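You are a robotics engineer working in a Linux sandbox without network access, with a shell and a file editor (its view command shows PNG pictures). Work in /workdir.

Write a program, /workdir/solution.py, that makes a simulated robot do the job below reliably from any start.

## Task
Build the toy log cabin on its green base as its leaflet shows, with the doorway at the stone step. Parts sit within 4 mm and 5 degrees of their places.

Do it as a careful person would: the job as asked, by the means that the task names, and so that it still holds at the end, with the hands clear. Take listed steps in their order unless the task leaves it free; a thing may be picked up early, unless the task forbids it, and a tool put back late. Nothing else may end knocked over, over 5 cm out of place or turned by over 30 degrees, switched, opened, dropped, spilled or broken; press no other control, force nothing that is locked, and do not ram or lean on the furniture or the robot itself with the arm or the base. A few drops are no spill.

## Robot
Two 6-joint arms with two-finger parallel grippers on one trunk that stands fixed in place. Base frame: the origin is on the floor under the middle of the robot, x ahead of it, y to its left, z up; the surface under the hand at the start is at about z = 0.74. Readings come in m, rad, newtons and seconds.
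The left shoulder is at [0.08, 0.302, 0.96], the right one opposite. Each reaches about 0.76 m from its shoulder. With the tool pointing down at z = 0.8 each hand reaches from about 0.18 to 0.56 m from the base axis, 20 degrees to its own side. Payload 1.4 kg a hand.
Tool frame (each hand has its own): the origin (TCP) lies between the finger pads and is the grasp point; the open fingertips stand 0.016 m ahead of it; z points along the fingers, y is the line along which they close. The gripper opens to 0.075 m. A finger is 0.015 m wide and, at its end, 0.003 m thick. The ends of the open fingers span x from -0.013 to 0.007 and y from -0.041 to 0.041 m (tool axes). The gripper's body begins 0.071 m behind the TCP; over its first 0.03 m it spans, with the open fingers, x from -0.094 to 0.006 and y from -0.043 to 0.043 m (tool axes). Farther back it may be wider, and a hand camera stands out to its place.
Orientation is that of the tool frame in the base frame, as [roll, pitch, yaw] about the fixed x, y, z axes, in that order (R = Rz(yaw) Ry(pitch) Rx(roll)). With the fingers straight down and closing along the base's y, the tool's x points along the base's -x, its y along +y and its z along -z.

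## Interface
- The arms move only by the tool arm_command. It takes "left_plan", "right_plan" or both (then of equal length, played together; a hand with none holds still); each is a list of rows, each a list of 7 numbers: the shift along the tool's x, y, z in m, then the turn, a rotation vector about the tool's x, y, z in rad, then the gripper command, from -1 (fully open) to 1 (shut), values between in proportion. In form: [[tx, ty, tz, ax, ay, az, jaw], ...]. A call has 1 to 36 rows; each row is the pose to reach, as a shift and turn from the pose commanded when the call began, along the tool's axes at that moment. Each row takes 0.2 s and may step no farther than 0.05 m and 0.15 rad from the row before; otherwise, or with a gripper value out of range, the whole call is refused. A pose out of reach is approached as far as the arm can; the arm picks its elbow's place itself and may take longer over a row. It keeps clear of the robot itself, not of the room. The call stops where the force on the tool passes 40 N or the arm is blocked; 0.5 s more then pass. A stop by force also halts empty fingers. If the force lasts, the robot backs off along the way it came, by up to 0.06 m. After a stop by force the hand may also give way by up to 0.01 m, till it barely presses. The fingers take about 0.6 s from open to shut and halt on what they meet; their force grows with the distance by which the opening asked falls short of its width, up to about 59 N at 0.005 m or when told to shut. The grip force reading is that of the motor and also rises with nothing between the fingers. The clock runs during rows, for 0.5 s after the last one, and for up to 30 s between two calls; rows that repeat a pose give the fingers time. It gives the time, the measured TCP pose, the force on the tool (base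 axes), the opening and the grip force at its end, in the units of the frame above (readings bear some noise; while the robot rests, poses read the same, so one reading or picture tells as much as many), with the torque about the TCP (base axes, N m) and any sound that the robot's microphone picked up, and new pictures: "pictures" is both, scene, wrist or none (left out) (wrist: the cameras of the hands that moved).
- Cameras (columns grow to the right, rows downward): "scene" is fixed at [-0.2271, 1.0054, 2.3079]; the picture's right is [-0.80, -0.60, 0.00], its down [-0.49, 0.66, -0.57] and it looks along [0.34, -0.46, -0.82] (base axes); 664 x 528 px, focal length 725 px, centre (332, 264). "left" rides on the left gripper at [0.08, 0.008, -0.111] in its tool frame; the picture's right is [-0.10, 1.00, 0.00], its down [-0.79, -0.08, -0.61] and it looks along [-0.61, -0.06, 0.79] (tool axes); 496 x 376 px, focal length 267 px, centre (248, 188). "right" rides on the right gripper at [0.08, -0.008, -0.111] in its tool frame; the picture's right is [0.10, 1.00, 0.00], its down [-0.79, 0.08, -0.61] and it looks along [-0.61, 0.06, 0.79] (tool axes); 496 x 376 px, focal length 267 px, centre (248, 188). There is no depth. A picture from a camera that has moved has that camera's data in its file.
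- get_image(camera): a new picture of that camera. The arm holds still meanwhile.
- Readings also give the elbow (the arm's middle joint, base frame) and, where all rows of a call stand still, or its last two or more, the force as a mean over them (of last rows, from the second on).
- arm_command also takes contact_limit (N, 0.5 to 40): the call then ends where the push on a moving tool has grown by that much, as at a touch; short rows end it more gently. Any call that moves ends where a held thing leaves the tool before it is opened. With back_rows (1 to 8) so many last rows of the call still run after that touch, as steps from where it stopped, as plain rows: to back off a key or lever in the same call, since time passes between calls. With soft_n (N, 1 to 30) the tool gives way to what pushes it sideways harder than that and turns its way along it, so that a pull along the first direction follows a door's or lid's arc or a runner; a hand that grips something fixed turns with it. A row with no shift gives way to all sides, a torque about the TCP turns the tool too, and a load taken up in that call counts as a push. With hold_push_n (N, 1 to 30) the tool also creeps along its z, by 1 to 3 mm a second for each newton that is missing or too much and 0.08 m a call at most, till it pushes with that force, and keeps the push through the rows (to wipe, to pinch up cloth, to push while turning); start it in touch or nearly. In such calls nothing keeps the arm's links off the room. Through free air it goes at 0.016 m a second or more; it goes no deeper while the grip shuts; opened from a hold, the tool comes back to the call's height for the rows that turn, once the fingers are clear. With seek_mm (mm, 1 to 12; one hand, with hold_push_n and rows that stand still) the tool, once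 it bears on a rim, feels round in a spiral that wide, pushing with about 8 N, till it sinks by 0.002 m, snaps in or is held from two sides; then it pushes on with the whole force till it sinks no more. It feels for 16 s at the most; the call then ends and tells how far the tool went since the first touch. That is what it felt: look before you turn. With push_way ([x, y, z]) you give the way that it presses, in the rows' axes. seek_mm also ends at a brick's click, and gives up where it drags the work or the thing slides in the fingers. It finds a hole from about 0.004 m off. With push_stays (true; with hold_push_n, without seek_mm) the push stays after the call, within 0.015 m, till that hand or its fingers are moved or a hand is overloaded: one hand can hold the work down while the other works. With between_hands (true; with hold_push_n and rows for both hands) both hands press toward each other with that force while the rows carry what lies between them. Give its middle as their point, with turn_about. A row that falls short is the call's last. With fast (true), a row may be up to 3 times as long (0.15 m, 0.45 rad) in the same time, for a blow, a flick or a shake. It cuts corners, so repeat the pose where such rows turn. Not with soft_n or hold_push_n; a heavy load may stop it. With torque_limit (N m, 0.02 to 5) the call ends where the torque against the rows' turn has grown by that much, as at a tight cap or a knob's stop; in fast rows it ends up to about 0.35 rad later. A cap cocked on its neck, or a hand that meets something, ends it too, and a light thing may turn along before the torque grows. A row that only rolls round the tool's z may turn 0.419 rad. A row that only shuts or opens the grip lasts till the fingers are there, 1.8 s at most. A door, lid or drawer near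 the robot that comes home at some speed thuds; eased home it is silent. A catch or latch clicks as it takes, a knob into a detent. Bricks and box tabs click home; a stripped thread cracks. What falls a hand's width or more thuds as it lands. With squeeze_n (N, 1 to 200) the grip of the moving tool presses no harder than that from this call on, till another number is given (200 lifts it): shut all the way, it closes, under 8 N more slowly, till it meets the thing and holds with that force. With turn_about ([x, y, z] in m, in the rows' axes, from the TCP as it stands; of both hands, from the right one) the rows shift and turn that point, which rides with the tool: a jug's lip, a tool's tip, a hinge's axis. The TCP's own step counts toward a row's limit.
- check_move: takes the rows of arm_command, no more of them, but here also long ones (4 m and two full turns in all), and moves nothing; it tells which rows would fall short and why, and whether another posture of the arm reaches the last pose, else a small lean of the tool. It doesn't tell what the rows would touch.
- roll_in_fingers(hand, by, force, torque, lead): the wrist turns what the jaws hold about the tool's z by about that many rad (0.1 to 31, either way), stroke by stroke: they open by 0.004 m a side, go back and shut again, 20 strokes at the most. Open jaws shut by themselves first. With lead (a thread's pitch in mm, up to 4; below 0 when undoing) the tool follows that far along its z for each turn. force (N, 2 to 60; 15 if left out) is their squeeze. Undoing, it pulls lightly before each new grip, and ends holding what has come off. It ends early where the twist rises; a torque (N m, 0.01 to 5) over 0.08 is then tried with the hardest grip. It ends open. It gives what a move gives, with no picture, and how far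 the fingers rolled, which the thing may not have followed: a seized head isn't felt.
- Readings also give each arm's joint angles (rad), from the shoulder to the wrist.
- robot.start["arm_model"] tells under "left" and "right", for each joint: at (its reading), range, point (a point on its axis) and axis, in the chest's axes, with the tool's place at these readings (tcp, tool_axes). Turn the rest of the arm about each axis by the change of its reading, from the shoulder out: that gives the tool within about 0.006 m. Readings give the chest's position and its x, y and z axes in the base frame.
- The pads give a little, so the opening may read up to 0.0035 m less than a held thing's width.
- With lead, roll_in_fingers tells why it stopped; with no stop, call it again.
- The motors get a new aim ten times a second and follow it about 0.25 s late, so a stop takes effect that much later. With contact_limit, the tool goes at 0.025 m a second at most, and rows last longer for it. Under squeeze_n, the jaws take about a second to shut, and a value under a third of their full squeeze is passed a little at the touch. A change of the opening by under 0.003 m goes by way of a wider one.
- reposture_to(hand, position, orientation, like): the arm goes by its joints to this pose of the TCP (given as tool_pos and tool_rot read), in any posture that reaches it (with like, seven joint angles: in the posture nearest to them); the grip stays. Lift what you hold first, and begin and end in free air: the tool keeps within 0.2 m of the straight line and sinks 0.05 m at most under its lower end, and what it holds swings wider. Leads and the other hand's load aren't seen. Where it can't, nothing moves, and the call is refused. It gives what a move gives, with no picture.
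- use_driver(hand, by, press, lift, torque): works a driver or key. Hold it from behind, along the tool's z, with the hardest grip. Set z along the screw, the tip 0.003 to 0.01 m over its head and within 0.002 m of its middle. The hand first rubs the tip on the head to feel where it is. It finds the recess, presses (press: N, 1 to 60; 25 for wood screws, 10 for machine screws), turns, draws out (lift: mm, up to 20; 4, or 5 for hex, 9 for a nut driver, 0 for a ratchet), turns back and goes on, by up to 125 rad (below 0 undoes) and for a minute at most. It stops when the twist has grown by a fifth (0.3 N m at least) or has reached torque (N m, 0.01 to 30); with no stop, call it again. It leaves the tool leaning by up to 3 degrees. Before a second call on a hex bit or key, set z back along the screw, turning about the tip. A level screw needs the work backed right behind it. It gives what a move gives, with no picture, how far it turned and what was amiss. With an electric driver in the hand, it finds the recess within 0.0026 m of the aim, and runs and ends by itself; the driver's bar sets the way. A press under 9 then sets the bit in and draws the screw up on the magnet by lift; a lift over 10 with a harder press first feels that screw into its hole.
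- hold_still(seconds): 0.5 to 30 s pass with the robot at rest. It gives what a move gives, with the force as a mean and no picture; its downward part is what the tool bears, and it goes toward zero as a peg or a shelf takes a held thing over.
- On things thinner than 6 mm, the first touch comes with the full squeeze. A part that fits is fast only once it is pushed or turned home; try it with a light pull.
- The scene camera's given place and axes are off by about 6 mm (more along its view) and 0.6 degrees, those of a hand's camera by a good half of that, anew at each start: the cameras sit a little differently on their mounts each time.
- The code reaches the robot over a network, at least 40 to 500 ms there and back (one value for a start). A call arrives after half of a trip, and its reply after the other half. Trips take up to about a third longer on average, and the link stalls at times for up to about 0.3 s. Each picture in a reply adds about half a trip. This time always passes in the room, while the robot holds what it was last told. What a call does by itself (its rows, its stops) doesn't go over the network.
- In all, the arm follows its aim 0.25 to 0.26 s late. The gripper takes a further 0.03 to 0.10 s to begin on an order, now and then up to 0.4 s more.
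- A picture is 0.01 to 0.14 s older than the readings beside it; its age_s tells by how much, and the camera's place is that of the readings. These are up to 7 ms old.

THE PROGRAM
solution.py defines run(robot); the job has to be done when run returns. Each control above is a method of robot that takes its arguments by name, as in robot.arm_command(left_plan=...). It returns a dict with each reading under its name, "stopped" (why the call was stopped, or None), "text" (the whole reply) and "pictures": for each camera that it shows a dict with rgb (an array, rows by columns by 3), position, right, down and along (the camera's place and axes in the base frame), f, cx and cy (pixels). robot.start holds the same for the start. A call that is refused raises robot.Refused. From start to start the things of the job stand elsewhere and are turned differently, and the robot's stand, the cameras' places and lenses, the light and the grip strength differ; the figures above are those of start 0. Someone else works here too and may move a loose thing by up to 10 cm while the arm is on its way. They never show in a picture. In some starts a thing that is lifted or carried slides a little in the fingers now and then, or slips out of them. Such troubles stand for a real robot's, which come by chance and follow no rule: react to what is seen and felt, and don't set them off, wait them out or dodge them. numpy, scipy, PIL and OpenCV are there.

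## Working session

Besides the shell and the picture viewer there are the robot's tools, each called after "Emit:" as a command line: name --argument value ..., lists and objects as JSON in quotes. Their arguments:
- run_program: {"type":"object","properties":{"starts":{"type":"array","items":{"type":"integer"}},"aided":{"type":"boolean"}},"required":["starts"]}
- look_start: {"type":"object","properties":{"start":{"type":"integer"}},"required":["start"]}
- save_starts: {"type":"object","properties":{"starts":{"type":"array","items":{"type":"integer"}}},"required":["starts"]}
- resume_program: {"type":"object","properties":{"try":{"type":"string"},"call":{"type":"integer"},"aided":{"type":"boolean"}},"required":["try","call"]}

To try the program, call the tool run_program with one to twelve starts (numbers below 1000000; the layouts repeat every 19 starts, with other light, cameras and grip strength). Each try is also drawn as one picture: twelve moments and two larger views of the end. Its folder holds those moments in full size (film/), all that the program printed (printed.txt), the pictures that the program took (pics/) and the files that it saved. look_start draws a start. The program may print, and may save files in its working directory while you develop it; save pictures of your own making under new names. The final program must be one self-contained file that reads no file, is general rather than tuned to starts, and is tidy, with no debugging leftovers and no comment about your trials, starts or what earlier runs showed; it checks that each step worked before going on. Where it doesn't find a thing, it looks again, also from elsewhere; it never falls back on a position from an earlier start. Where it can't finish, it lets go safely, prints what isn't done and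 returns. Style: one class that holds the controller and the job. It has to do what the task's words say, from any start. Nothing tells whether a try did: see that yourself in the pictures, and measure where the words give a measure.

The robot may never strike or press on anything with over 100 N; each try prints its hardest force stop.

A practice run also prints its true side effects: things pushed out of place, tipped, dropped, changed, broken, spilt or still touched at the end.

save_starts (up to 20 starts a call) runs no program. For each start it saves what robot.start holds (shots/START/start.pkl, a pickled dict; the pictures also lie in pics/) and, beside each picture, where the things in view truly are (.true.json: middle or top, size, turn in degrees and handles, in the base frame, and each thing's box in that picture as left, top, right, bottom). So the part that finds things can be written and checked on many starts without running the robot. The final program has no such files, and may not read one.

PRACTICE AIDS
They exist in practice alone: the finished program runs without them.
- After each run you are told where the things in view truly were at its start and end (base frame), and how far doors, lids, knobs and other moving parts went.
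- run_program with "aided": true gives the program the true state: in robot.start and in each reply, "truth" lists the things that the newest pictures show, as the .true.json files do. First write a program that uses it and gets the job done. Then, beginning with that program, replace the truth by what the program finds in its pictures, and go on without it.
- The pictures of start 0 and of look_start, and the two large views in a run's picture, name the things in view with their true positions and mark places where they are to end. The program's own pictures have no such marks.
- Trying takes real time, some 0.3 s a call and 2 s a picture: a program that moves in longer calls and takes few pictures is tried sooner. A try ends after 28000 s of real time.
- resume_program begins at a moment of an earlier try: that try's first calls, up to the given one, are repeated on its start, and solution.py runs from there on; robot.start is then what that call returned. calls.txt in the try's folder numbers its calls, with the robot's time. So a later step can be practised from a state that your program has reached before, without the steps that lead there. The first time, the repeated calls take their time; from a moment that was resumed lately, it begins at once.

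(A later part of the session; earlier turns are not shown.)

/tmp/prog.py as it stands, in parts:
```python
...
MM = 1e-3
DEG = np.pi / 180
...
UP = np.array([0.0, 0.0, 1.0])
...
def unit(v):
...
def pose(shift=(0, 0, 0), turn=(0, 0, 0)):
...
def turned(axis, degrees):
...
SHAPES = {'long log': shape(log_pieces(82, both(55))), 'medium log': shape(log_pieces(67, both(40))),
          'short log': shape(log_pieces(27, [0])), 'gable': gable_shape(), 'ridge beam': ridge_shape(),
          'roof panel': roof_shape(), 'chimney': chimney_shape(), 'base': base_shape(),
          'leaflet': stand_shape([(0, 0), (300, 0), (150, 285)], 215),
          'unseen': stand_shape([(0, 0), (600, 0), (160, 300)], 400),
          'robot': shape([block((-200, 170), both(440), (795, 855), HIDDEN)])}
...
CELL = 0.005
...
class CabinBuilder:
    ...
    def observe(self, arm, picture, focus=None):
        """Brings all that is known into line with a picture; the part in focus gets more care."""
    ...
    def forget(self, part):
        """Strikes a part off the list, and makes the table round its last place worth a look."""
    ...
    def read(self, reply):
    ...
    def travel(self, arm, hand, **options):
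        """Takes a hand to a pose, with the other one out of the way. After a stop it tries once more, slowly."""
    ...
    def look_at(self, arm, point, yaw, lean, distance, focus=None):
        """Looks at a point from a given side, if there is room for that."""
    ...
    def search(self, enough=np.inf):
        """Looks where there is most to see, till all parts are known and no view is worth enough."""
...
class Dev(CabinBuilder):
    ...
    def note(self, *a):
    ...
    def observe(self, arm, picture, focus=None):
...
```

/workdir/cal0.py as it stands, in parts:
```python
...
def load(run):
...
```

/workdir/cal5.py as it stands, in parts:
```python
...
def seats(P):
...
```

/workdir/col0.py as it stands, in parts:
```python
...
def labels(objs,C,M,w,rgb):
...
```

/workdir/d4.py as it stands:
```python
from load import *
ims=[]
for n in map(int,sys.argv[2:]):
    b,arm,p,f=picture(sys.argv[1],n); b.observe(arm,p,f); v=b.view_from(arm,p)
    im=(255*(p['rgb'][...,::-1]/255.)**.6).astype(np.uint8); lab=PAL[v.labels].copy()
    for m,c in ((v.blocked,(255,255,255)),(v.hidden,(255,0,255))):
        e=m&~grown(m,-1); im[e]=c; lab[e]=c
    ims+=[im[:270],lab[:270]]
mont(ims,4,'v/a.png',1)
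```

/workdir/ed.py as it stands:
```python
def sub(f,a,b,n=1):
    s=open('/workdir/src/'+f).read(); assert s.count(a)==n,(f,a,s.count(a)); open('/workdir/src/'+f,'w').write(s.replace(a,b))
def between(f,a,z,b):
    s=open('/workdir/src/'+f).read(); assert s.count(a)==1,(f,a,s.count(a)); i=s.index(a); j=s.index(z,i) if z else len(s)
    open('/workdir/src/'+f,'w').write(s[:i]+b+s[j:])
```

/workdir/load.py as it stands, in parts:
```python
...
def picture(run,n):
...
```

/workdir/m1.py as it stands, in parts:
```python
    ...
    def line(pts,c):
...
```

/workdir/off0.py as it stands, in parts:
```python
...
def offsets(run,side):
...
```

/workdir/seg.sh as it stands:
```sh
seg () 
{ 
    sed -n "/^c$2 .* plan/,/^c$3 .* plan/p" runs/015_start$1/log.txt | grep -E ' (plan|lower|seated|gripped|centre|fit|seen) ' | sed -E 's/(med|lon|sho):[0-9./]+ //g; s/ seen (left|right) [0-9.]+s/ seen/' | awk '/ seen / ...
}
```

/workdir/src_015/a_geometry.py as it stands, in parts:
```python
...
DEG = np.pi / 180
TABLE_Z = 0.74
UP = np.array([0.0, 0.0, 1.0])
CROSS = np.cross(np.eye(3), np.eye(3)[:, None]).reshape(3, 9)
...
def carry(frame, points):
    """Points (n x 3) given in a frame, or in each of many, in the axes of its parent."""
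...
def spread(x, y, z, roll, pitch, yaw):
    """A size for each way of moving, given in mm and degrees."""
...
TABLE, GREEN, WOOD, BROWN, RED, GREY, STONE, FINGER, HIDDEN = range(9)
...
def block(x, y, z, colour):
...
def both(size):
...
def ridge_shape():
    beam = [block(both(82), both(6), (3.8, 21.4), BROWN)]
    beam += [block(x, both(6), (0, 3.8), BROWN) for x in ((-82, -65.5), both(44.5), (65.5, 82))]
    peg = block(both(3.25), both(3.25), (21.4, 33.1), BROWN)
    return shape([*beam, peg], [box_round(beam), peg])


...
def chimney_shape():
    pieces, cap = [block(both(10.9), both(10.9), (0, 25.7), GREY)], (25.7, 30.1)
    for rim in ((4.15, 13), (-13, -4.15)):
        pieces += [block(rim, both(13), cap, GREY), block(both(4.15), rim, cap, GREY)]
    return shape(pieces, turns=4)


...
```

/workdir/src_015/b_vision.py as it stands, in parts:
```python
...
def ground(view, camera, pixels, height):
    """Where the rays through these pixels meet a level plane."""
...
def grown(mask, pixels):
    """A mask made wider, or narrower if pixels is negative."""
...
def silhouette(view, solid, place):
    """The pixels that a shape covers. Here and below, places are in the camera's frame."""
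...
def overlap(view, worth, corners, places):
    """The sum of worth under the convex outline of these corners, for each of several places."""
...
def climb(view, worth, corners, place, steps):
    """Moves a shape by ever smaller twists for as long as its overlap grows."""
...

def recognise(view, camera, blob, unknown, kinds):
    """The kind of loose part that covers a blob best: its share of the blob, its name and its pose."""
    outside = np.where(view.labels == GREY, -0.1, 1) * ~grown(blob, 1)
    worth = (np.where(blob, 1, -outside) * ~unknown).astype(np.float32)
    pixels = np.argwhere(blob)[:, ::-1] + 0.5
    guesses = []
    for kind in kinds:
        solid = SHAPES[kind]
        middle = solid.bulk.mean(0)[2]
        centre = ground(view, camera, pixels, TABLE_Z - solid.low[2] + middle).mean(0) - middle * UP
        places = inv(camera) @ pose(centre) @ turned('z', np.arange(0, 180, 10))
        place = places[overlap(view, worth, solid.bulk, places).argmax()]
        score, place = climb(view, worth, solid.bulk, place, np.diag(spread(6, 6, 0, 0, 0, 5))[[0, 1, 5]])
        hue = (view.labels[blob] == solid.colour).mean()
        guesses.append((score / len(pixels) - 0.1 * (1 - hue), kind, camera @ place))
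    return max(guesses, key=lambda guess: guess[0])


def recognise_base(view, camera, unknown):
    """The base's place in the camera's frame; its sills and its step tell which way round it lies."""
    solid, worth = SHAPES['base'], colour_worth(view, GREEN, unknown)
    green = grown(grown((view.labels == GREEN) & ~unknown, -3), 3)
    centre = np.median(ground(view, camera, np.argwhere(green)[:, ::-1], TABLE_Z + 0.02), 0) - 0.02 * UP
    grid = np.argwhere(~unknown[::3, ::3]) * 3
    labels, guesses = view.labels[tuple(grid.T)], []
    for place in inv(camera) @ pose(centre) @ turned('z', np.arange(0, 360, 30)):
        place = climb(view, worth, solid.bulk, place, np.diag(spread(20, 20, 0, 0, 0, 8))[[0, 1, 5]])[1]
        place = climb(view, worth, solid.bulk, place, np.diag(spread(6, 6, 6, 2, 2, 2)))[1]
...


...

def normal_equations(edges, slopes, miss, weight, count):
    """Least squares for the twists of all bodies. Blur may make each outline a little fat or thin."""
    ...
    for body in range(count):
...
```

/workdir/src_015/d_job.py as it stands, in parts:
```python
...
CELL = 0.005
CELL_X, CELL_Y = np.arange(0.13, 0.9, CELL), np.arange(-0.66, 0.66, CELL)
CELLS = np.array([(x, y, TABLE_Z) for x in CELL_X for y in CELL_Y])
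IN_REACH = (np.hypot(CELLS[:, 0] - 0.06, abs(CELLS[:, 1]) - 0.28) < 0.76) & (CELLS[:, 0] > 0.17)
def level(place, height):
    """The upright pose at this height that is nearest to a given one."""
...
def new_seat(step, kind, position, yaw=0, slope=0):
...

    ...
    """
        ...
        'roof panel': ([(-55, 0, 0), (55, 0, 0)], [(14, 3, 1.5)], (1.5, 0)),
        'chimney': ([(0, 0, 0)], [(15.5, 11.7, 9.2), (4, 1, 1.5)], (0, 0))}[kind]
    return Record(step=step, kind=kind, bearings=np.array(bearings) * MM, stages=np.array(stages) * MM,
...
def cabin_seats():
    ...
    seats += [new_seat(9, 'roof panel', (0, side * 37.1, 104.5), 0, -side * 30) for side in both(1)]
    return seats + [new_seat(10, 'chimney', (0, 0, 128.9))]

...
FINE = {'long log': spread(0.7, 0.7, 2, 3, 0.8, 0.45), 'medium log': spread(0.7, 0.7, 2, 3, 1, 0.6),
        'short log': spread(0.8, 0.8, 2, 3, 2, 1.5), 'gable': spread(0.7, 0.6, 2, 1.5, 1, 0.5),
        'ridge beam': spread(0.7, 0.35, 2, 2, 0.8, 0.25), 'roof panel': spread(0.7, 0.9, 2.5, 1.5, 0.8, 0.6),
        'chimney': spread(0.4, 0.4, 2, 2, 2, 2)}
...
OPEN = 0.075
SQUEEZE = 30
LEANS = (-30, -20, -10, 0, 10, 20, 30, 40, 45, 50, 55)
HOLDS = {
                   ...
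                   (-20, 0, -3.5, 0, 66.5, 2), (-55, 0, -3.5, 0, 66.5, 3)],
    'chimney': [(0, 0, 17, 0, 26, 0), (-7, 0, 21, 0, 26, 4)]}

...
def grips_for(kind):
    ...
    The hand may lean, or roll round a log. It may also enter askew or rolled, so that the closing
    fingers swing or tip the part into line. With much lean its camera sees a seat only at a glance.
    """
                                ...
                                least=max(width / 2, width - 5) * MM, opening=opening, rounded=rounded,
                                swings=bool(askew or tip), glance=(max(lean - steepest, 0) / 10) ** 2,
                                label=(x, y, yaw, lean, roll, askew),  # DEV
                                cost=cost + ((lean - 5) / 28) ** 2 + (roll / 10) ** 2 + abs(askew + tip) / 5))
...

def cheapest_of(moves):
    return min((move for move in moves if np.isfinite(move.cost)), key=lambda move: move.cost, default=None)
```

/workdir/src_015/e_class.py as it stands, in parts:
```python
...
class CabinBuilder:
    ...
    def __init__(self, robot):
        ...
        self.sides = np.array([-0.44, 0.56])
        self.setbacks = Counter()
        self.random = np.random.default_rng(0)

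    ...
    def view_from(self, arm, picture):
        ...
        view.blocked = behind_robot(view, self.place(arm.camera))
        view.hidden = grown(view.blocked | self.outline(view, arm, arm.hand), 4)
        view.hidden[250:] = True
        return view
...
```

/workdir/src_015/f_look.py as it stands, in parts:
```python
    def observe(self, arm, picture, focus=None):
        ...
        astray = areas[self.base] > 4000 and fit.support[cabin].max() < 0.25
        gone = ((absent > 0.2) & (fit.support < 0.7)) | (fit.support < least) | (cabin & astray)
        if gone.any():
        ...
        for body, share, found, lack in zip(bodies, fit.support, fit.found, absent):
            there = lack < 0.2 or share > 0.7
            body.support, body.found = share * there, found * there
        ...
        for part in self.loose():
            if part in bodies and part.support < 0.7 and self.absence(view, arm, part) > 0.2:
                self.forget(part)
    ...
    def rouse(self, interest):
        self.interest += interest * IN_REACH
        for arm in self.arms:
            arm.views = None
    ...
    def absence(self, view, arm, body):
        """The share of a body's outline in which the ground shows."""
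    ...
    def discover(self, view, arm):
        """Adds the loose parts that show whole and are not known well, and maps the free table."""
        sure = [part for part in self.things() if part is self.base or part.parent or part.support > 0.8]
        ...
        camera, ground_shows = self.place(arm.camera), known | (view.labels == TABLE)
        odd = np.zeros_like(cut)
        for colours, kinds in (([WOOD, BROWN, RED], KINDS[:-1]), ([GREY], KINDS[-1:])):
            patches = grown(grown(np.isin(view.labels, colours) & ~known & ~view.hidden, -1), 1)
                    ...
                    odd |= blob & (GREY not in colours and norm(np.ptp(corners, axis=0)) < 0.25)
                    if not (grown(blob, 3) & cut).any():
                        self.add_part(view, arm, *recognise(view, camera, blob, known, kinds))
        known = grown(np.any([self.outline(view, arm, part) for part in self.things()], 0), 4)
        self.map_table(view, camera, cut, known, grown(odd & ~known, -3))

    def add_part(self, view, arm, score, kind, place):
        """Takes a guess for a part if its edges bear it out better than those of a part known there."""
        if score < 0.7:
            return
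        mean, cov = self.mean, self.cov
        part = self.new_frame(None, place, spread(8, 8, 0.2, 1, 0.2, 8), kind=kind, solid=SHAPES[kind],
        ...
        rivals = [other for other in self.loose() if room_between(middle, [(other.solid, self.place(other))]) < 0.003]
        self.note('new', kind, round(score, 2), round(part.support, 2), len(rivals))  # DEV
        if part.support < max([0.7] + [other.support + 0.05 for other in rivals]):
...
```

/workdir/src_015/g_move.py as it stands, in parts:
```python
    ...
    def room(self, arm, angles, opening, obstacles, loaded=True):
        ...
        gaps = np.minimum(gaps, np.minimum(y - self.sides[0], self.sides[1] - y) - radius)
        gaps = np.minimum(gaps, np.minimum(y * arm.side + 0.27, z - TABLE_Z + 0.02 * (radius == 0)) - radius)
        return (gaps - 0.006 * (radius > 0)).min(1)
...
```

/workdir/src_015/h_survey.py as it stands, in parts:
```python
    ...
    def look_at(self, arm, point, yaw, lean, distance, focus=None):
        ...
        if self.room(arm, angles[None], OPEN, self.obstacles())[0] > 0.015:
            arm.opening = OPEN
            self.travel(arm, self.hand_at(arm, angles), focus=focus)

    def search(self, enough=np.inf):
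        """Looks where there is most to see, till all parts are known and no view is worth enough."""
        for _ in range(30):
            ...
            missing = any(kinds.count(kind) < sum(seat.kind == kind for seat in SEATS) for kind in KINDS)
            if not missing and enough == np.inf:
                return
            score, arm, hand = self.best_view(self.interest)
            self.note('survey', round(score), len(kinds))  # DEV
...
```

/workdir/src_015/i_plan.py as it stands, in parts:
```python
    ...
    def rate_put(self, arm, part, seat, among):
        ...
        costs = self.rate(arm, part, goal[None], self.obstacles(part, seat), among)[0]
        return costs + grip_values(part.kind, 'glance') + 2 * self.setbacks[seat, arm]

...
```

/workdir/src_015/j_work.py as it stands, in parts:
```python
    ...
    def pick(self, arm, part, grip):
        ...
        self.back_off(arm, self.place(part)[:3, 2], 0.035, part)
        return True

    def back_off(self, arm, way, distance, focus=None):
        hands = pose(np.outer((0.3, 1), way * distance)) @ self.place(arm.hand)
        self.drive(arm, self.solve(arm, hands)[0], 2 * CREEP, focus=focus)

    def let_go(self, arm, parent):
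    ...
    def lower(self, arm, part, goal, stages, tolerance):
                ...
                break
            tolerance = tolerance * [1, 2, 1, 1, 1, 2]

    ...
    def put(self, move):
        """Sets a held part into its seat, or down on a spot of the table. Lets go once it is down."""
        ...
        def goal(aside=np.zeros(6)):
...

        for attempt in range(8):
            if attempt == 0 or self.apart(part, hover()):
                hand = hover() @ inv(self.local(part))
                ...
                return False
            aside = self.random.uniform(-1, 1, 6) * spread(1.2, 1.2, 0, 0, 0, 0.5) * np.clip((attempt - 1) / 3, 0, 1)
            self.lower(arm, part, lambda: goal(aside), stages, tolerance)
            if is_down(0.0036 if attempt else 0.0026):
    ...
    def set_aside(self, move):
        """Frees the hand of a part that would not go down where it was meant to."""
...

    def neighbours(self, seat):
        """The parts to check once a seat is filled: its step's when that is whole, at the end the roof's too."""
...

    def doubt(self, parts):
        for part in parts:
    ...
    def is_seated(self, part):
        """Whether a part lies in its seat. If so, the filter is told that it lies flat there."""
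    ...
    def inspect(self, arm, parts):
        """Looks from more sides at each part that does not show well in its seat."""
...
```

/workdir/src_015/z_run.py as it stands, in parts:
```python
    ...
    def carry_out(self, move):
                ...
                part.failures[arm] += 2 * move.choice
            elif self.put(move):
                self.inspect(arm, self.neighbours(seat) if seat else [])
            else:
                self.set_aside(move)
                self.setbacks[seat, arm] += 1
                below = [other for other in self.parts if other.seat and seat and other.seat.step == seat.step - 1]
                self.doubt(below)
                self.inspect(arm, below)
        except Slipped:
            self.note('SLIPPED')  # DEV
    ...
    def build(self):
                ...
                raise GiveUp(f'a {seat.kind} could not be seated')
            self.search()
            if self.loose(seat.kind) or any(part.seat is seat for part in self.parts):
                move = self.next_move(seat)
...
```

```bash
cd /workdir && cat d5.py; cat pl0.py; . ./seg.sh; sed -n '/^c393 .* plan/,$p' runs/015_start11/log.txt | grep -v ' drive ' | cut -c1-200 | head -50
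```

```text
from load import *
b,arm,p,f=picture('015_start11',163); part=f
P=b.place(part); print(P[:3,3], np.arctan2(P[1,0],P[0,0])/DEG, np.arctan2(P[1,3]-.302,P[0,3]-.08)/DEG)
G=grips_for('chimney'); ent=grip_values('chimney','entry')
for k,S in enumerate(part.solid.symmetries):
    H=P@S@ent; a,ok=b.solve(arm,H,0.05)
    for g,x,o,h in zip(G,a,ok,H):
        if o: print(k,g.label,x.round(2).tolist(),round(b.room(arm,x[None],g.opening,b.obstacles(part))[0]*1000,1), 'tcp in part',(g.entry[:3,3]*1000).round(1))
print(arm.chain.limits.round(2).tolist())
from load import *
import multiprocessing as mp
LAY=pickle.load(open('layouts.pkl','rb'))
SIDES={0:(-.47,.66),2:(-.6,.6),3:(-.62,.58),4:(-.62,.55),5:(-.55,.62),7:(-.56,.6),8:(-.62,.57),9:(-.47,.62),10:(-.46,.62),11:(-.52,.62),12:(-.55,.6),13:(-.57,.62),14:(-.53,.62),15:(-.62,.5),16:(-.62,.58),17:(-.56,.58),18:(-.62,.5)}
def world(i):
    b=Dev(Record(start=pickle.load(open('shots/%d/start.pkl'%i,'rb')))); b.quiet=True; b.lines=[]
    for k,T in LAY[i]:
        if k=='leaflet': b.fixtures[1]=(SHAPES[k],T)
        elif k=='base': b.base=b.new_frame(None,T,spread(1,1,1,1,1,1),kind=k,solid=SHAPES[k],support=1)
        else: b.parts.append(b.new_frame(None,level(T,TABLE_Z-SHAPES[k].low[2]),spread(1,1,1,1,1,1),kind=k,solid=SHAPES[k],seat=None,seated=False,handy=False,moves=0,failures=defaultdict(float),support=1))
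    b.sides=np.array(SIDES.get(i,(-.62,.6)))
    front=min(carry(T,SHAPES[k].corners)[:,0].min() for k,T in LAY[i])-.02
    b.table[:]=np.where((CELLS[:,0]>front)&(CELLS[:,1]>b.sides[0])&(CELLS[:,1]<b.sides[1]),1,-1)
    b.seats=sorted(SEATS,key=lambda seat:(seat.step,-(b.place(b.base)@seat.place)[0,3]))
    return b
def test(i):
    b=world(i); out=[]; t=time.process_time()
    for n,seat in enumerate(b.seats):
        for _ in range(5):
            m=b.next_move(seat)
            if m is None: out.append('   %d %s NONE %s'%(n,seat.kind,[b.place(p)[:2,3].round(3).tolist() for p in b.loose(seat.kind)])); m=Record(part=b.loose(seat.kind)[0],seat=seat,turn=np.eye(4)); break
            if m.cost>5 or not m.seat: out.append('   %d %s %s %.1f %s %s %s'%(n,m.part.kind,m.arm.name,m.cost,b.place(m.part)[:2,3].round(3).tolist(),m.grip.label,'' if m.seat else '-> %s'%m.spot[:2,3].round(2).tolist()))
            if m.seat: break
            b.reset(m.part,None,m.spot@m.turn,spread(1,1,1,1,1,1)); m.part.moves+=1
        else: m=Record(part=b.loose(seat.kind)[0],seat=seat,turn=np.eye(4))
        m.part.seat,m.part.due,m.part.seated=seat,seat.place@m.turn,True; b.reset(m.part,b.base,m.part.due,spread(1,1,1,1,1,1))
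    return '\n'.join(['layout %d %.0fs'%(i,time.process_time()-t)]+out)
if __name__=='__main__':
    with mp.Pool(2) as p:
        for r in p.imap(test,[int(a) for a in sys.argv[1:]] or range(19)): print(r,flush=True)
c393 p162 plan chimney left 17.9 [0.748, 0.489] (-7, 0, 0, 55, 0, 30) [0.55, 0.36]
c393 p162 travel 1 0
c394 p162 travel 1 0
c395 p163 fit han:0.47 chi:0.67
c395 p163 refit chimney 0.72 125.0 126.0 [-0.5 -0.5  0.1  0.   0.   2.7]
c395 p163 refit chimney 0.8 155.0 126.0 [-1.  -0.6  0.1 -0.2  0.  -4.5]
c395 p163 refit chimney 0.74 152.0 155.0 [-2.2 -0.4  0.1 -0.2  0.  -4.1]
c395 p163 seen left 0.7s [-2.5 -1.2  0.7  0.1 -0.5 -0. ]
c395 p163 miss [ 3.3  2.7 -0.2  3.9  0.6  2.6] [ 0.5  0.7 -0.   1.3  0.2  0.9]
c395 p163 miss [ 3.3  2.7 -0.2  3.9  0.6  2.6] [ 0.5  0.7 -0.   1.3  0.2  0.9]
c396 p163 miss [-16.3  -0.2  -1.4   0.6  -1.6   0.7] [-2.3 -0.1 -0.2  0.2 -0.5  0.2]
c397 p163 miss [ 0.4 -0.2  3.9  0.4  0.7 -0.2] [ 0.1 -0.1  0.6  0.1  0.2 -0.1]
c398 p164 fit han:0.45 chi:0.56/0.09
c398 p164 refit chimney 0.74 87.0 109.0 [-0.4 -0.5  0.   0.5  0.1  8.6]
c398 p164 refit chimney 0.55 88.0 109.0 [-0.2 -0.2  0.   0.1 -0.   2.9]
c398 p164 refit chimney 0.61 105.0 109.0 [-1.6 -0.   0.1  0.1  0.   1.1]
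c398 p164 refit chimney 0.7 87.0 109.0 [ 1.  -0.2  0.   0.2 -0.   3.8]
c398 p164 seen left 0.7s [ 1.1 -0.3  0.4  0.   0.1  0.1]
c398 p164 miss [-10.5   0.8   1.3  -0.   -0.4  -0.3] [-1.5  0.2  0.2 -0.  -0.1 -0.1]
c398 p164 miss [-10.5   0.8   1.3  -0.   -0.4  -0.3] [-1.5  0.2  0.2 -0.  -0.1 -0.1]
c399 p164 miss [-16.2   1.6   0.2  -0.1  -0.9   0.3] [-2.3  0.4  0.  -0.  -0.3  0.1]
c400 p164 miss [-2.4  0.2  2.8  0.2  1.2 -0.1] [-0.3  0.   0.4  0.1  0.4 -0. ]
c401 p165 fit han:0.48 chi:0.52/0.06
c401 p165 seen left 0.3s [ 0.4 -0.2  0.3  0.   0.   0.1]
c401 p165 miss [-3.6  0.4  2.1 -0.   1.2 -0.5] [-0.5  0.1  0.3 -0.   0.4 -0.2]
c401 p165 miss [-3.6  0.4  2.1 -0.   1.2 -0.5] [-0.5  0.1  0.3 -0.   0.4 -0.2]
c401 p165 miss [14.7  0.3 14.5 -0.   1.2 -0.5] [ 5.9  0.1  9.7 -0.   0.5 -0.2]
c402 p165 miss [-0.4  0.3  2.   0.1  2.   0. ] [-0.2  0.1  1.4  0.1  0.8  0. ]
c403 p165 miss [-0.4 -0.2  1.1  0.2  2.4 -0.1] [-0.2 -0.1  0.7  0.1  1.  -0.1]
c403 p165 miss [-0.4 -0.2  1.1  0.2  2.4 -0.1] [-0.2 -0.1  0.7  0.1  1.  -0.1]
c404 p165 gripped 0.0 of 26.0
c406 p166 fit han:0.73 chi:0.14/0.32
c406 p166 refit chimney 0.36 51.0 0.0 [28.5 13.7  0.   0.1  0.   5.3]
c406 p166 refit chimney 0.14 43.0 51.0 [ 2.1 -1.1  0.   0.1  0.  -1.4]
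c406 p166 refit chimney 0.09 28.0 51.0 [-5.3  1.2  0.  -0.3 -0.  -1.6]
c406 p166 refit chimney 0.1 32.0 51.0 [ 5.  -0.2  0.  -0.   0.  -0.2]
c406 p166 seen left 0.8s [ 0.3 -0.5  0.7  0.   0.1 -0. ]
c406 p166 travel 1 0
```

```bash
cd /workdir && cat > e1.py <<'E'
from ed import *
sub('a_geometry.py',"block(both(82), both(6), (3.8, 21.4), BROWN)","block(both(82), both(6), (3.8, 21.7), BROWN)")
sub('a_geometry.py',"peg = block(both(3.25), both(3.25), (21.4, 33.1), BROWN)","peg = block(both(3.3), both(3.3), (21.7, 33.5), BROWN)")
sub('a_geometry.py',"(0, 25.7), GREY)], (25.7, 30.1)","(0, 25.9), GREY)], (25.9, 30.5)")
sub('d_job.py',"(0, 0, 128.9))]","(0, 0, 129.5))]")
sub('d_job.py',"[(15.5, 11.7, 9.2), (4, 1, 1.5)]","[(18, 12, 9), (4, 1, 1.5)]")
sub('d_job.py',"spread(0.7, 0.9, 2.5, 1.5, 0.8, 0.6)","spread(0.7, 0.9, 2.5, 3, 0.8, 0.6)")
sub('d_job.py',"40, 45, 50, 55)","40, 45, 50, 55, 59)")
sub('d_job.py',"'chimney': [(0, 0, 17, 0, 26, 0), (-7, 0, 21, 0, 26, 4)]}","'chimney': [(0, 0, 17, 0, 26, 0), (0, 0, 21, 0, 26, 2), (-6, 0, 21, 0, 26, 5)]}")
sub('g_move.py',"z - TABLE_Z + 0.02 * (radius == 0))","z - TABLE_Z + np.where(radius, 0.008, 0.02))")
E
python3 e1.py; python3 d5.py | awk '$0 ~ /\[/' | python3 -c "
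import sys,re
for l in sys.stdin:
    m=re.search(r'\) \[(.*?)\]',l)
    if not m or float(m[1].split(',')[2])>0.3: print(l.strip())"
```

```text
[0.7 0.5 0.7] -20.436809334901607 15.66468222250016
0 (0, 0, 0, 55, 0, 30) [-0.29, 1.55, 0.35, 0.29, 1.47, -0.07] 12.2 tcp in part [-7.6 -4.4 32.2]
0 (0, 0, 0, 59, 0, 15) [-0.34, 1.55, 0.38, 0.23, 1.2, -0.24] 1.4 tcp in part [-8.8 -2.4 31.2]
0 (0, 0, 0, 59, 0, 30) [-0.29, 1.42, 0.68, 0.03, 1.46, -0.07] 1.3 tcp in part [-7.9 -4.5 31.2]
0 (0, 0, 0, 55, 0, 30) [-0.29, 1.54, 0.36, 0.29, 1.47, -0.07] 16.2 tcp in part [-7.6 -4.4 36.2]
0 (0, 0, 0, 59, 0, 15) [-0.34, 1.54, 0.39, 0.23, 1.2, -0.24] 5.4 tcp in part [-8.8 -2.4 35.2]
0 (0, 0, 0, 59, 0, 30) [-0.29, 1.41, 0.68, 0.03, 1.46, -0.07] 5.3 tcp in part [-7.9 -4.5 35.2]
0 (-6, 0, 0, 55, 0, 30) [-0.29, 1.45, 0.54, 0.2, 1.46, -0.08] 16.2 tcp in part [-13.6  -4.4  36.2]
0 (-6, 0, 0, 59, 0, 15) [-0.35, 1.47, 0.54, 0.15, 1.19, -0.24] 5.4 tcp in part [-14.8  -2.4  35.2]
0 (-6, 0, 0, 59, 0, 30) [-0.3, 1.37, 0.76, -0.01, 1.46, -0.07] 5.3 tcp in part [-13.9  -4.5  35.2]
1 (-6, 0, 0, 59, 0, -30) [-0.17, 1.55, 0.37, 0.26, 2.01, 0.28] 5.1 tcp in part [-13.9   4.5  35.2]
[[-2.48, 2.92], [-1.44, 1.96], [0.13, 2.95], [-1.44, 1.44], [0.13, 3.01], [-1.96, 1.96]]
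```

```bash
cd /workdir && cat > e2.py <<'E'
from ed import *
sub('d_job.py',"(-6, 0, 21, 0, 26, 5)]}","(-6, 0, 21, 0, 26, 8)]}")
# 1 cut blobs
between('b_vision.py',"def recognise(view","def recognise_base",'''def recognise(view, camera, blob, unknown, kinds):
    """The kinds of loose part that cover a blob about best, each with its pose; the smallest first."""
    outside = np.where(view.labels == GREY, -0.1, 1) * ~grown(blob, 1)
    worth = (np.where(blob, 1, -outside) * ~unknown).astype(np.float32)
    pixels = np.argwhere(blob)[:, ::-1] + 0.5
    guesses = []
    for kind in kinds:
        solid = SHAPES[kind]
        middle = solid.bulk.mean(0)[2]
        centre = ground(view, camera, pixels, TABLE_Z - solid.low[2] + middle).mean(0) - middle * UP
        places = inv(camera) @ pose(centre) @ turned('z', np.arange(0, 180, 10))
        place = places[overlap(view, worth, solid.bulk, places).argmax()]
        score, place = climb(view, worth, solid.bulk, place, np.diag(spread(6, 6, 0, 0, 0, 5))[[0, 1, 5]])
        hue, outline = (view.labels[blob] == solid.colour).mean(), silhouette(view, solid, place)
        if (outline & view.hidden).sum() < 0.25 * outline.sum():
            guesses.append((outline.sum(), score / len(pixels) - 0.1 * (1 - hue), kind, camera @ place))
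    least = max([0.7] + [guess[1] - 0.04 for guess in guesses])
    return [(kind, place) for _, score, kind, place in sorted(guesses, key=lambda guess: guess[0]) if score > least]


''')
sub('f_look.py',"""                    if not (grown(blob, 3) & cut).any():
                        self.add_part(view, arm, *recognise(view, camera, blob, known, kinds))
""","""                    if not (grown(blob, 3) & cut & ~trunk).any():
                        for guess in recognise(view, camera, blob, known | trunk, kinds):
                            self.add_part(view, arm, *guess)
""")
sub('f_look.py',"""        odd = np.zeros_like(cut)
""","""        odd, trunk = np.zeros_like(cut), grown(view.blocked, 4)
""")
sub('f_look.py','''    def add_part(self, view, arm, score, kind, place):''','''    def add_part(self, view, arm, kind, place):''')
sub('f_look.py',"""        if score < 0.7:
            return
""","")
sub('f_look.py',"kind, round(score, 2), round(part.support, 2)","kind, round(part.support, 2)")
# 6 absence
sub('f_look.py',"gone = ((absent > 0.2) & (fit.support < 0.7)) | (fit.support < least) | (cabin & astray)","gone = is_gone(absent, fit.support) | (fit.support < least) | (cabin & astray)")
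sub('f_look.py',"there = lack < 0.2 or share > 0.7","there = not is_gone(lack, share)")
sub('f_look.py',"if part in bodies and part.support < 0.7 and self.absence(view, arm, part) > 0.2:","if part in bodies and is_gone(self.absence(view, arm, part), part.support):")
sub('b_vision.py',"def normal_equations(",'''def is_gone(absence, backing):
    """Whether so much ground shows in a body's outline, and so few of its edges, that it isn't there."""
    return (absence > 0.2 + 0.3 * backing) & (backing < 0.7)


def normal_equations(''')
# 2 search
sub('e_class.py',"        self.setbacks = Counter()\n","        self.setbacks, self.searched = Counter(), False\n")
sub('f_look.py',"        self.interest += interest * IN_REACH\n","        self.interest, self.searched = self.interest + interest * IN_REACH, False\n")
sub('h_survey.py',"            if not missing and enough == np.inf:\n                return\n","            if not missing and enough == np.inf:\n                break\n")
sub('h_survey.py',"""                return
            arm.opening = OPEN
            self.travel(arm, hand)
""","""                break
            arm.opening = OPEN
            self.travel(arm, hand)
        self.searched = True
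""")
sub('z_run.py',"            self.search()\n","            if not self.searched:\n                self.search()\n")
# 3 aim
sub('d_job.py',"def cheapest_of(",'''def next_aim(misses, capture, sight):
    """The offset from a seat that suits most of the errors of sight which the misses so far leave possible."""
    def fits(offsets):
        return (1 / (1 + np.exp(np.minimum(abs(offsets[:, None] - errors) - capture, 0.01) / (0.25 * MM)))).prod(-1)

    errors = np.stack(np.mgrid[-12:13, -12:13], -1).reshape(-1, 2) * 0.25 * MM
    doubt = np.diag(capture / 2) ** 2 + np.outer(sight, sight) * (1.2 * MM) ** 2
    odds = np.exp(-(errors @ inv(doubt) * errors).sum(1) / 2) * (1 - 0.9 * fits(np.array(misses))).prod(0)
    return errors[(fits(errors) @ odds).argmax()]


def cheapest_of(''')
sub('j_work.py',"tolerance = tolerance * [1, 2, 1, 1, 1, 2]","tolerance = np.maximum(tolerance, spread(0.7, 0.7, 0, 0, 0, 0.5))")
sub('j_work.py',"        for attempt in range(8):\n","        aside, misses = np.zeros(6), []\n        for attempt in range(9):\n")
sub('j_work.py',"            aside = self.random.uniform(-1, 1, 6) * spread(1.2, 1.2, 0, 0, 0, 0.5) * np.clip((attempt - 1) / 3, 0, 1)\n","")
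sub('j_work.py',"""                return True
            self.back_off(arm, UP,""","""                return True
            held, camera = (inv(level(goal(), 0)) @ [self.place(part), self.place(arm.camera)])[:, :3, 3]
            misses.append(held[:2])
            aside[:2] = next_aim(misses, 2.2 * FINE[part.kind][:2], unit(held - camera)[:2])
            self.note('aim', misses[-1] / MM, aside[:2] / MM)  # DEV
            self.back_off(arm, UP,""")
# 5 unsure grips
sub('d_job.py',"swings=bool(askew or tip), glance=(max(lean - steepest, 0) / 10) ** 2,","swings=bool(askew or tip),\n                                doubt=(max(lean - steepest, 0) / 10) ** 2 + 6 * (abs(x) > 50) + 4 * bool(askew or tip),")
sub('d_job.py',"fingers swing or tip the part into line. With much lean its camera sees a seat only at a glance.","fingers swing or tip the part into line. Such grips, those at an end and those with much lean\n    leave more doubt of how the part lies over its seat.")
sub('i_plan.py',"'glance'","'doubt'")
E
python3 e2.py && grep -n "def inspect" -A16 src/j_work.py
```

```text
181:    def inspect(self, arm, parts):
182-        """Looks from more sides at each part that does not show well in its seat."""
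183-        for part in parts:
184-            part.seated = part.support > 0.5 and self.is_seated(part)
185-        for part in parts:
186-            shown = 0
187-            for yaw in (-60, 10, -110):
188-                if not part.seated and shown < 2:
189-                    self.doubt([part])
190-                    part.expected = 0.7
191-                    self.look_at(arm, self.place(part)[:3, 3], yaw, 10, 0.2, part)
192-                    part.seated, shown = part.support > 0.4 and self.is_seated(part), shown + (part.support > 0.4)
193-            if not (part.seated or shown):
194-                self.forget(part)
```

```bash
cd /workdir && cat > e3.py <<'E'
from ed import *
between('j_work.py',"    def inspect(self",None,'''    def inspect(self, arm, parts, sides=1):
        """Looks at parts till each has shown well in its seat from so many sides, or twice out of it."""
        verdicts = {part: [True] * bool(part.support > 0.5 and self.is_seated(part)) for part in parts}
        across = self.place(arm.hand)[:2, 1]
        facing = np.arctan2(-across[0], across[1]) * arm.side / DEG
        for part, yaw in product(parts, sorted((-60, 10, -110), key=lambda yaw: abs(yaw - facing) < 35)):
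            unsure = [each for each in parts if sum(verdicts[each]) < sides and verdicts[each].count(False) < 2]
            if part in unsure:
                self.doubt(unsure)
                part.expected = 0.7
                self.look_at(arm, self.place(part)[:3, 3], yaw, 10, 0.2, part)
                for each in unsure:
                    if each.support > (0.4 if each is part else 0.6):
                        verdicts[each].append(self.is_seated(each))
        for part in parts:
            part.seated = verdicts[part][-1:] == [True]
            if not verdicts[part]:
                self.forget(part)
''')
between('j_work.py',"    def neighbours(self","    def doubt(",'''    def ends_step(self, seat):
        return seat is [other for other in self.seats if other.step == seat.step][-1]

    def neighbours(self, seat):
        """The parts to check once a seat is filled: its step's when that is whole, at the end the roof's too."""
        step = [other for other in self.seats if other.step == seat.step and self.ends_step(seat)]
        return [part for part in self.parts if part.seat in (self.seats[-3:] if seat is self.seats[-1] else [seat, *step])]

''')
sub('z_run.py',"""            elif self.put(move):
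                self.inspect(arm, self.neighbours(seat) if seat else [])
            else:
                self.set_aside(move)
                self.setbacks[seat, arm] += 1
                below = [other for other in self.parts if other.seat and seat and other.seat.step == seat.step - 1]
                self.doubt(below)
                self.inspect(arm, below)
""","""            elif not self.put(move):
                self.set_aside(move)
                self.setbacks[seat, arm] += 1
                below = [other for other in self.parts if other.seat and seat and other.seat.step == seat.step - 1]
                self.doubt(below)
                self.inspect(arm, below)
            elif seat:
                self.inspect(arm, self.neighbours(seat), 1 + self.ends_step(seat))
""")
E
python3 e3.py && cat > d11.py <<'E'
from load import *
# replay pictures of a run with the parts known at each moment; print what is newly recognised
run=sys.argv[1]
for n in map(int,sys.argv[2:]):
    b,arm,p,f=picture(run,n); b.quiet=True; b.lines=[]; before=set(b.parts); t=time.process_time(); b.observe(arm,p,f)
    print(n,'%.1fs'%(time.process_time()-t),[l.split(' ',3)[3] for l in b.lines if ' new ' in l],[(q.kind,b.place(q)[:2,3].round(3).tolist()) for q in b.parts if q not in before])
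E
python3 d11.py 015_start27 $(seq 2 30); python3 -c "
import pickle;L=pickle.load(open('layouts.pkl','rb'))
for k,T in L[8]: print(k,T[:2,3].round(3).tolist(),end='; ')"
```

```text
2 0.2s [] []
3 1.7s ['long log 0.95 0'] [('long log', [0.318, 0.202])]
4 0.5s [] []
5 0.6s ['long log 0.7 1'] []
6 0.5s [] []
7 1.0s ['short log 0.23 0', 'roof panel 0.92 0'] [('roof panel', [0.514, -0.05])]
8 1.3s ['roof panel 0.96 0', 'medium log 0.85 0', 'gable 0.97 0'] [('roof panel', [0.467, -0.213]), ('medium log', [0.208, -0.255]), ('gable', [0.391, -0.429])]
9 1.8s ['medium log 0.96 0', 'long log 0.94 1', 'medium log 0.98 0', 'gable 0.99 0'] [('medium log', [0.231, -0.396]), ('medium log', [0.257, -0.322]), ('gable', [0.297, -0.535])]
10 1.6s ['gable 0.99 1'] []
11 2.7s ['long log 0.94 0', 'long log 0.84 1', 'long log 0.98 0', 'short log 0.99 0', 'short log 1.0 0', 'short log 0.99 0', 'chimney 0.97 0'] [('long log', [0.246, 0.2]), ('long log', [0.43, 0.208]), ('short log', [0.249, 0.326]), ('short log', [0.191, 0.397]), ('short log', [0.27, 0.427]), ('chimney', [0.483, 0.374])]
12 1.3s ['medium log 0.97 0', 'long log 0.98 1'] [('medium log', [0.208, -0.253])]
13 2.0s ['medium log 0.96 0', 'medium log 0.98 0'] [('medium log', [0.209, -0.253]), ('medium log', [0.211, -0.182])]
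14 1.5s ['medium log 0.96 0', 'medium log 0.99 0'] [('medium log', [0.208, -0.253]), ('medium log', [0.211, -0.182])]
15 3.1s ['long log 0.98 0', 'medium log 0.95 1', 'medium log 0.98 0', 'long log 0.99 1'] [('long log', [0.194, -0.248]), ('medium log', [0.211, -0.182])]
16 1.5s ['medium log 0.98 0'] [('medium log', [0.208, -0.253])]
17 1.9s ['medium log 0.68 0', 'long log 0.76 0', 'medium log 0.94 0', 'long log 0.93 1'] [('long log', [0.194, -0.248]), ('medium log', [0.211, -0.182])]
18 1.7s ['medium log 0.99 0', 'long log 0.99 1'] [('medium log', [0.211, -0.182])]
19 1.7s ['medium log 0.87 0', 'medium log 0.88 0'] [('medium log', [0.211, -0.182]), ('medium log', [0.208, -0.252])]
20 1.2s ['medium log 0.98 0'] [('medium log', [0.211, -0.181])]
21 2.9s ['long log 0.97 0', 'medium log 0.98 1', 'long log 0.81 1'] [('long log', [0.195, -0.182])]
22 1.3s ['short log 0.97 0'] [('short log', [0.333, 0.334])]
23 1.5s ['medium log 0.96 0', 'medium log 0.98 0'] [('medium log', [0.21, -0.181]), ('medium log', [0.207, -0.252])]
24 2.7s ['medium log 0.99 0', 'medium log 0.98 0', 'long log 0.95 1'] [('medium log', [0.21, -0.182]), ('medium log', [0.23, -0.396])]
25 2.1s ['medium log 0.89 0', 'medium log 0.96 0', 'medium log 0.9 0', 'long log 0.97 1'] [('medium log', [0.21, -0.182]), ('medium log', [0.207, -0.252]), ('long log', [0.216, -0.397])]
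26 1.4s ['long log 0.91 0'] [('long log', [0.182, 0.199])]
27 1.2s ['ridge beam 0.96 0'] [('ridge beam', [0.546, 0.173])]
28 1.5s ['medium log 0.75 0', 'long log 0.89 1'] [('long log', [0.181, 0.2])]
29 2.5s ['long log 0.68 1', 'long log 0.79 1'] []
30 1.0s ['chimney 0.88 0'] [('chimney', [0.479, 0.38])]
base [0.292, -0.018]; short log [0.185, 0.395]; short log [0.243, 0.324]; long log [0.18, 0.199]; medium log [0.211, -0.18]; medium log [0.208, -0.251]; short log [0.264, 0.424]; short log [0.329, 0.334]; long log [0.242, 0.201]; medium log [0.258, -0.319]; medium log [0.232, -0.393]; long log [0.315, 0.203]; long log [0.425, 0.211]; gable [0.392, -0.422]; roof panel [0.467, -0.208]; gable [0.299, -0.531]; ridge beam [0.543, 0.176]; chimney [0.476, 0.372]; roof panel [0.515, -0.046]; leaflet [0.581, 0.027]; 
```

```bash
cd /workdir && cat > e4.py <<'E'
from ed import *
old=open('/workdir/src_015/b_vision.py').read(); i=old.index("def recognise(view"); j=old.index("def recognise_base")
between('b_vision.py',"def recognise(view","def recognise_base",old[i:j])
sub('f_look.py',"""                    if not (grown(blob, 3) & cut & ~trunk).any():
                        for guess in recognise(view, camera, blob, known | trunk, kinds):
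                            self.add_part(view, arm, *guess)
""","""                    if not (grown(blob, 3) & cut).any():
                        self.add_part(view, arm, *recognise(view, camera, blob, known, kinds))
""")
sub('f_look.py',"""        odd, trunk = np.zeros_like(cut), grown(view.blocked, 4)
""","""        odd = np.zeros_like(cut)
""")
sub('f_look.py','''    def add_part(self, view, arm, kind, place):
        """Takes a guess for a part if its edges bear it out better than those of a part known there."""
''','''    def add_part(self, view, arm, score, kind, place):
        """Takes a guess for a part if its edges bear it out better than those of a part known there."""
        if score < 0.7:
            return
''')
sub('f_look.py',"kind, round(part.support, 2), len","kind, round(score, 2), round(part.support, 2), len")
sub('e_class.py',"""        view.hidden = grown(view.blocked | self.outline(view, arm, arm.hand), 4)
""","""        trunk = grown(view.blocked, -10) | (grown(view.blocked, 4) & grown(grown(view.labels == GREY, -2), 2))
        view.hidden = trunk | grown(self.outline(view, arm, arm.hand), 4)
""")
E
python3 e4.py; python3 d11.py 015_start27 $(seq 2 34);  python3 d4.py 015_start27 12 16 20 24 26 28 > /dev/null
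```

```text
2 0.2s [] []
3 2.1s ['long log 0.99 0.95 0'] [('long log', [0.318, 0.202])]
4 0.6s [] []
5 0.9s ['long log 0.99 0.7 1'] []
6 0.7s [] []
7 0.9s ['roof panel 0.92 0.92 0'] [('roof panel', [0.514, -0.05])]
8 1.3s ['roof panel 0.99 0.96 0', 'gable 0.91 0.97 0'] [('roof panel', [0.468, -0.213]), ('gable', [0.391, -0.429])]
9 1.4s ['medium log 0.99 0.98 0', 'gable 0.9 0.99 0'] [('medium log', [0.257, -0.322]), ('gable', [0.297, -0.535])]
10 1.5s ['gable 0.93 0.99 1'] []
11 2.5s ['long log 0.99 0.94 0', 'long log 0.99 0.84 1', 'long log 0.98 0.98 0', 'short log 0.94 0.99 0', 'short log 1.01 1.0 0', 'short log 0.99 0.99 0', 'chimney 0.71 0.97 0'] [('long log', [0.246, 0.2]), ('long log', [0.43, 0.208]), ('short log', [0.249, 0.326]), ('short log', [0.191, 0.397]), ('short log', [0.27, 0.427]), ('chimney', [0.483, 0.374])]
12 1.3s [] []
13 1.7s [] []
14 1.0s [] []
15 1.7s [] []
16 0.9s [] []
17 1.0s [] []
18 1.2s [] []
19 1.2s [] []
20 1.0s [] []
21 1.7s ['long log 0.98 0.81 1'] []
22 1.2s ['short log 0.98 0.97 0'] [('short log', [0.333, 0.334])]
23 1.0s [] []
24 1.6s [] []
25 0.9s [] []
26 1.0s [] []
27 1.1s ['ridge beam 0.97 0.96 0'] [('ridge beam', [0.546, 0.173])]
28 1.4s [] []
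29 3.1s ['long log 0.98 0.68 1', 'long log 0.98 0.79 1'] []
30 1.4s ['chimney 0.88 0.88 0'] [('chimney', [0.479, 0.38])]
31 1.3s [] []
32 1.4s [] []
33 1.3s [] []
34 2.0s [] []
```

View /workdir/v/a.png

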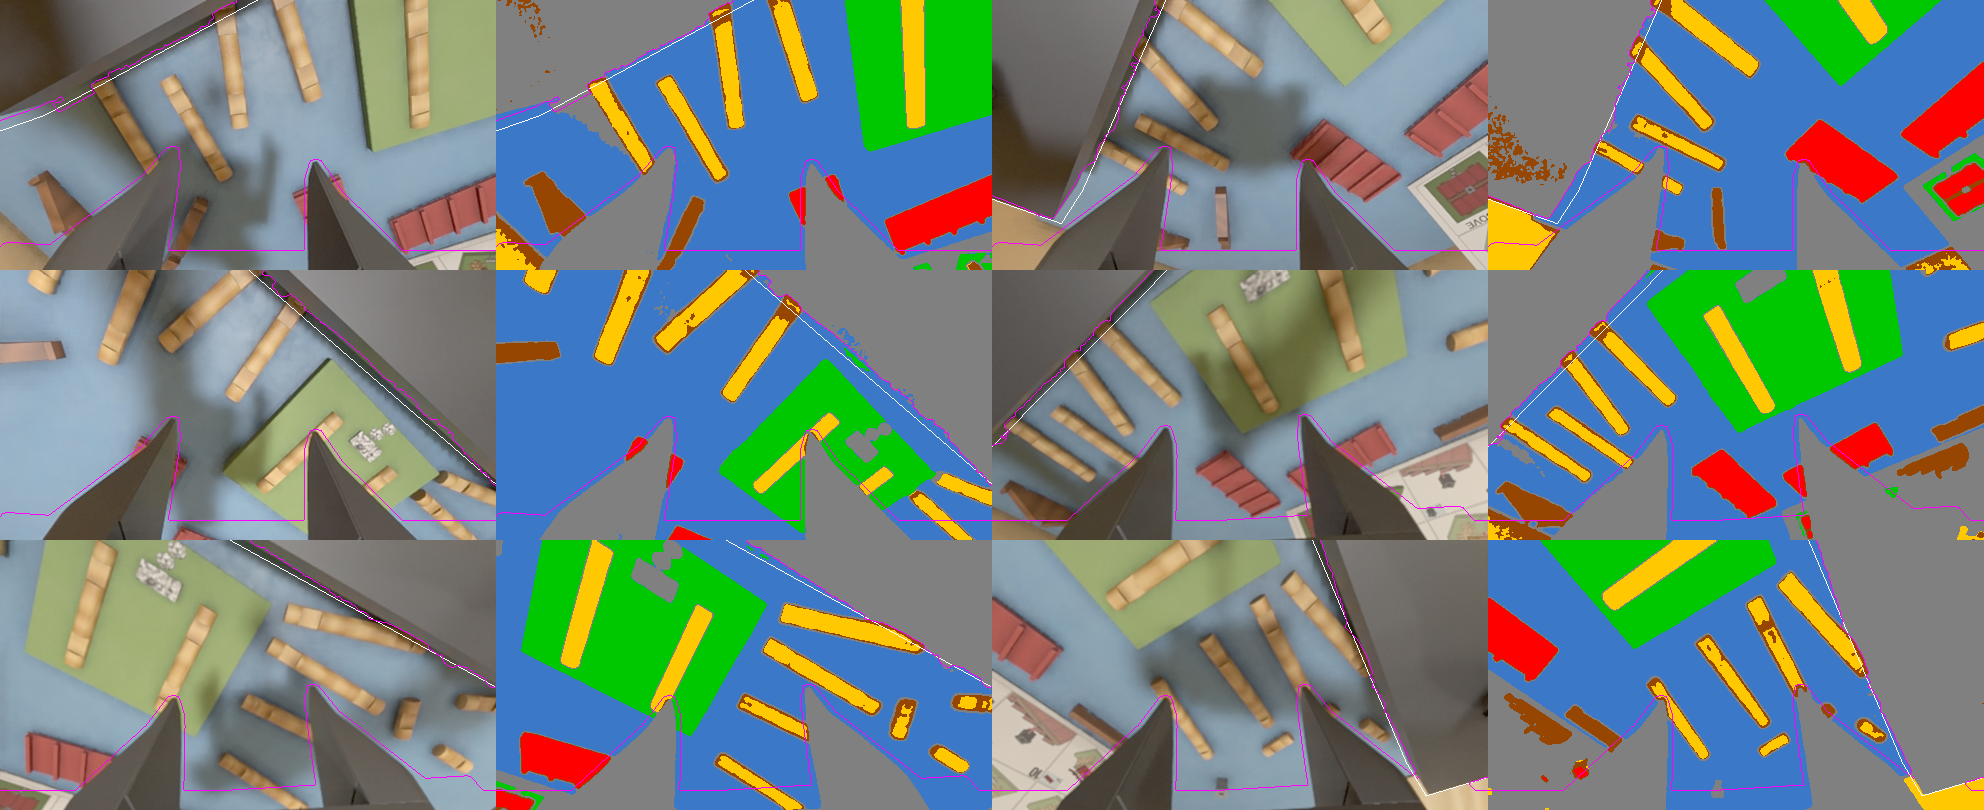

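```bash
cd /workdir && cat > e5.py <<'E'
from ed import *
sub('e_class.py',"""        trunk = grown(view.blocked, -10) | (grown(view.blocked, 4) & grown(grown(view.labels == GREY, -2), 2))
        view.hidden = trunk | grown(self.outline(view, arm, arm.hand), 4)
""","""        view.hidden = grown(view.blocked | self.outline(view, arm, arm.hand), 4)
""")
sub('b_vision.py','''    """The kind of loose part that covers a blob best: its share of the blob, its name and its pose."""''','''    """The kinds of loose part that may lie in a blob, the best first: share of the blob, name and pose."""''')
sub('b_vision.py',"""        guesses.append((score / len(pixels) - 0.1 * (1 - hue), kind, camera @ place))
    return max(guesses, key=lambda guess: guess[0])
""","""        if carry(camera @ place, solid.bulk)[:, 0].min() > TABLE_FRONT:
            guesses.append((score / len(pixels) - 0.1 * (1 - hue), kind, camera @ place))
    return sorted(guesses, key=lambda guess: -guess[0])
""")
sub('a_geometry.py',"TABLE_Z = 0.74\n","TABLE_Z, TABLE_FRONT = 0.74, 0.13\n")
sub('c_arms.py',"np.arange(0.13, 0.9, CELL)","np.arange(TABLE_FRONT, 0.9, CELL)")
sub('f_look.py',"""                    if not (grown(blob, 3) & cut).any():
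                        self.add_part(view, arm, *recognise(view, camera, blob, known, kinds))
""","""                    if not (grown(blob, 3) & cut & ~trunk).any():
                        guesses = recognise(view, camera, blob, known | trunk, kinds)
                        scores = [guess[0] for guess in guesses] + [0, 0]
                        if scores[0] > (max(0.9, scores[1] + 0.05) if (grown(blob, 3) & trunk).any() else 0.7):
                            self.add_part(view, arm, *guesses[0][1:])
""")
sub('f_look.py',"""        odd = np.zeros_like(cut)
""","""        odd, trunk = np.zeros_like(cut), grown(view.blocked, 4)
""")
sub('f_look.py','''    def add_part(self, view, arm, score, kind, place):''','''    def add_part(self, view, arm, kind, place):''')
sub('f_look.py',"""        if score < 0.7:
            return
""","")
sub('f_look.py',"kind, round(score, 2), round(part.support, 2)","kind, round(part.support, 2)")
sub('f_look.py','''        """Adds the loose parts that show whole and are not known well, and maps the free table."""''','''        """Adds the loose parts that are not known well, and maps the free table.

        A part has to show whole, unless the robot's trunk hides an end and only one kind fits the rest.
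        """''')
E
python3 e5.py; python3 d11.py 015_start27 $(seq 7 30); python3 - <<'E'
from load import *
L=pickle.load(open('layouts.pkl','rb'))
print([(i,round(min(carry(T,SHAPES[k].corners)[:,0].min() for k,T in L[i]),3)) for i in range(19)])
E
```

```text
[(0, np.float64(0.233)), (1, np.float64(0.287)), (2, np.float64(0.298)), (3, np.float64(0.271)), (4, np.float64(0.263)), (5, np.float64(0.253)), (6, np.float64(0.32)), (7, np.float64(0.307)), (8, np.float64(0.141)), (9, np.float64(0.183)), (10, np.float64(0.19)), (11, np.float64(0.274)), (12, np.float64(0.296)), (13, np.float64(0.194)), (14, np.float64(0.239)), (15, np.float64(0.334)), (16, np.float64(0.284)), (17, np.float64(0.199)), (18, np.float64(0.216))]Traceback (most recent call last):
  File "/workdir/e5.py", line 14, in <module>
    sub('c_arms.py',"np.arange(0.13, 0.9, CELL)","np.arange(TABLE_FRONT, 0.9, CELL)")
    ~~~^^^^^^^^^^^^^^^^^^^^^^^^^^^^^^^^^^^^^^^^^^^^^^^^^^^^^^^^^^^^^^^^^^^^^^^^^^^^^^
  File "/workdir/ed.py", line 2, in sub
    s=open('/workdir/src/'+f).read(); assert s.count(a)==n,(f,a,s.count(a)); open('/workdir/src/'+f,'w').write(s.replace(a,b))
                                             ^^^^^^^^^^^^^
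AssertionError: ('c_arms.py', 'np.arange(0.13, 0.9, CELL)', 0)
Traceback (most recent call last):
  File "/workdir/d11.py", line 5, in <module>
    b,arm,p,f=picture(run,n); b.quiet=True; b.lines=[]; before=set(b.parts); t=time.process_time(); b.observe(arm,p,f)
                                                                                                    ~~~~~~~~~^^^^^^^^^
  File "/tmp/prog.py", line 1950, in observe
    super().observe(arm, picture, focus)
    ~~~~~~~~~~~~~~~^^^^^^^^^^^^^^^^^^^^^
  File "/tmp/prog.py", line 1026, in observe
    self.discover(view, arm)
    ~~~~~~~~~~~~~^^^^^^^^^^^
  File "/tmp/prog.py", line 1136, in discover
    self.add_part(view, arm, *recognise(view, camera, blob, known, kinds))
    ~~~~~~~~~~~~~^^^^^^^^^^^^^^^^^^^^^^^^^^^^^^^^^^^^^^^^^^^^^^^^^^^^^^^^^
TypeError: CabinBuilder.add_part() takes 6 positional arguments but 9 were given
```

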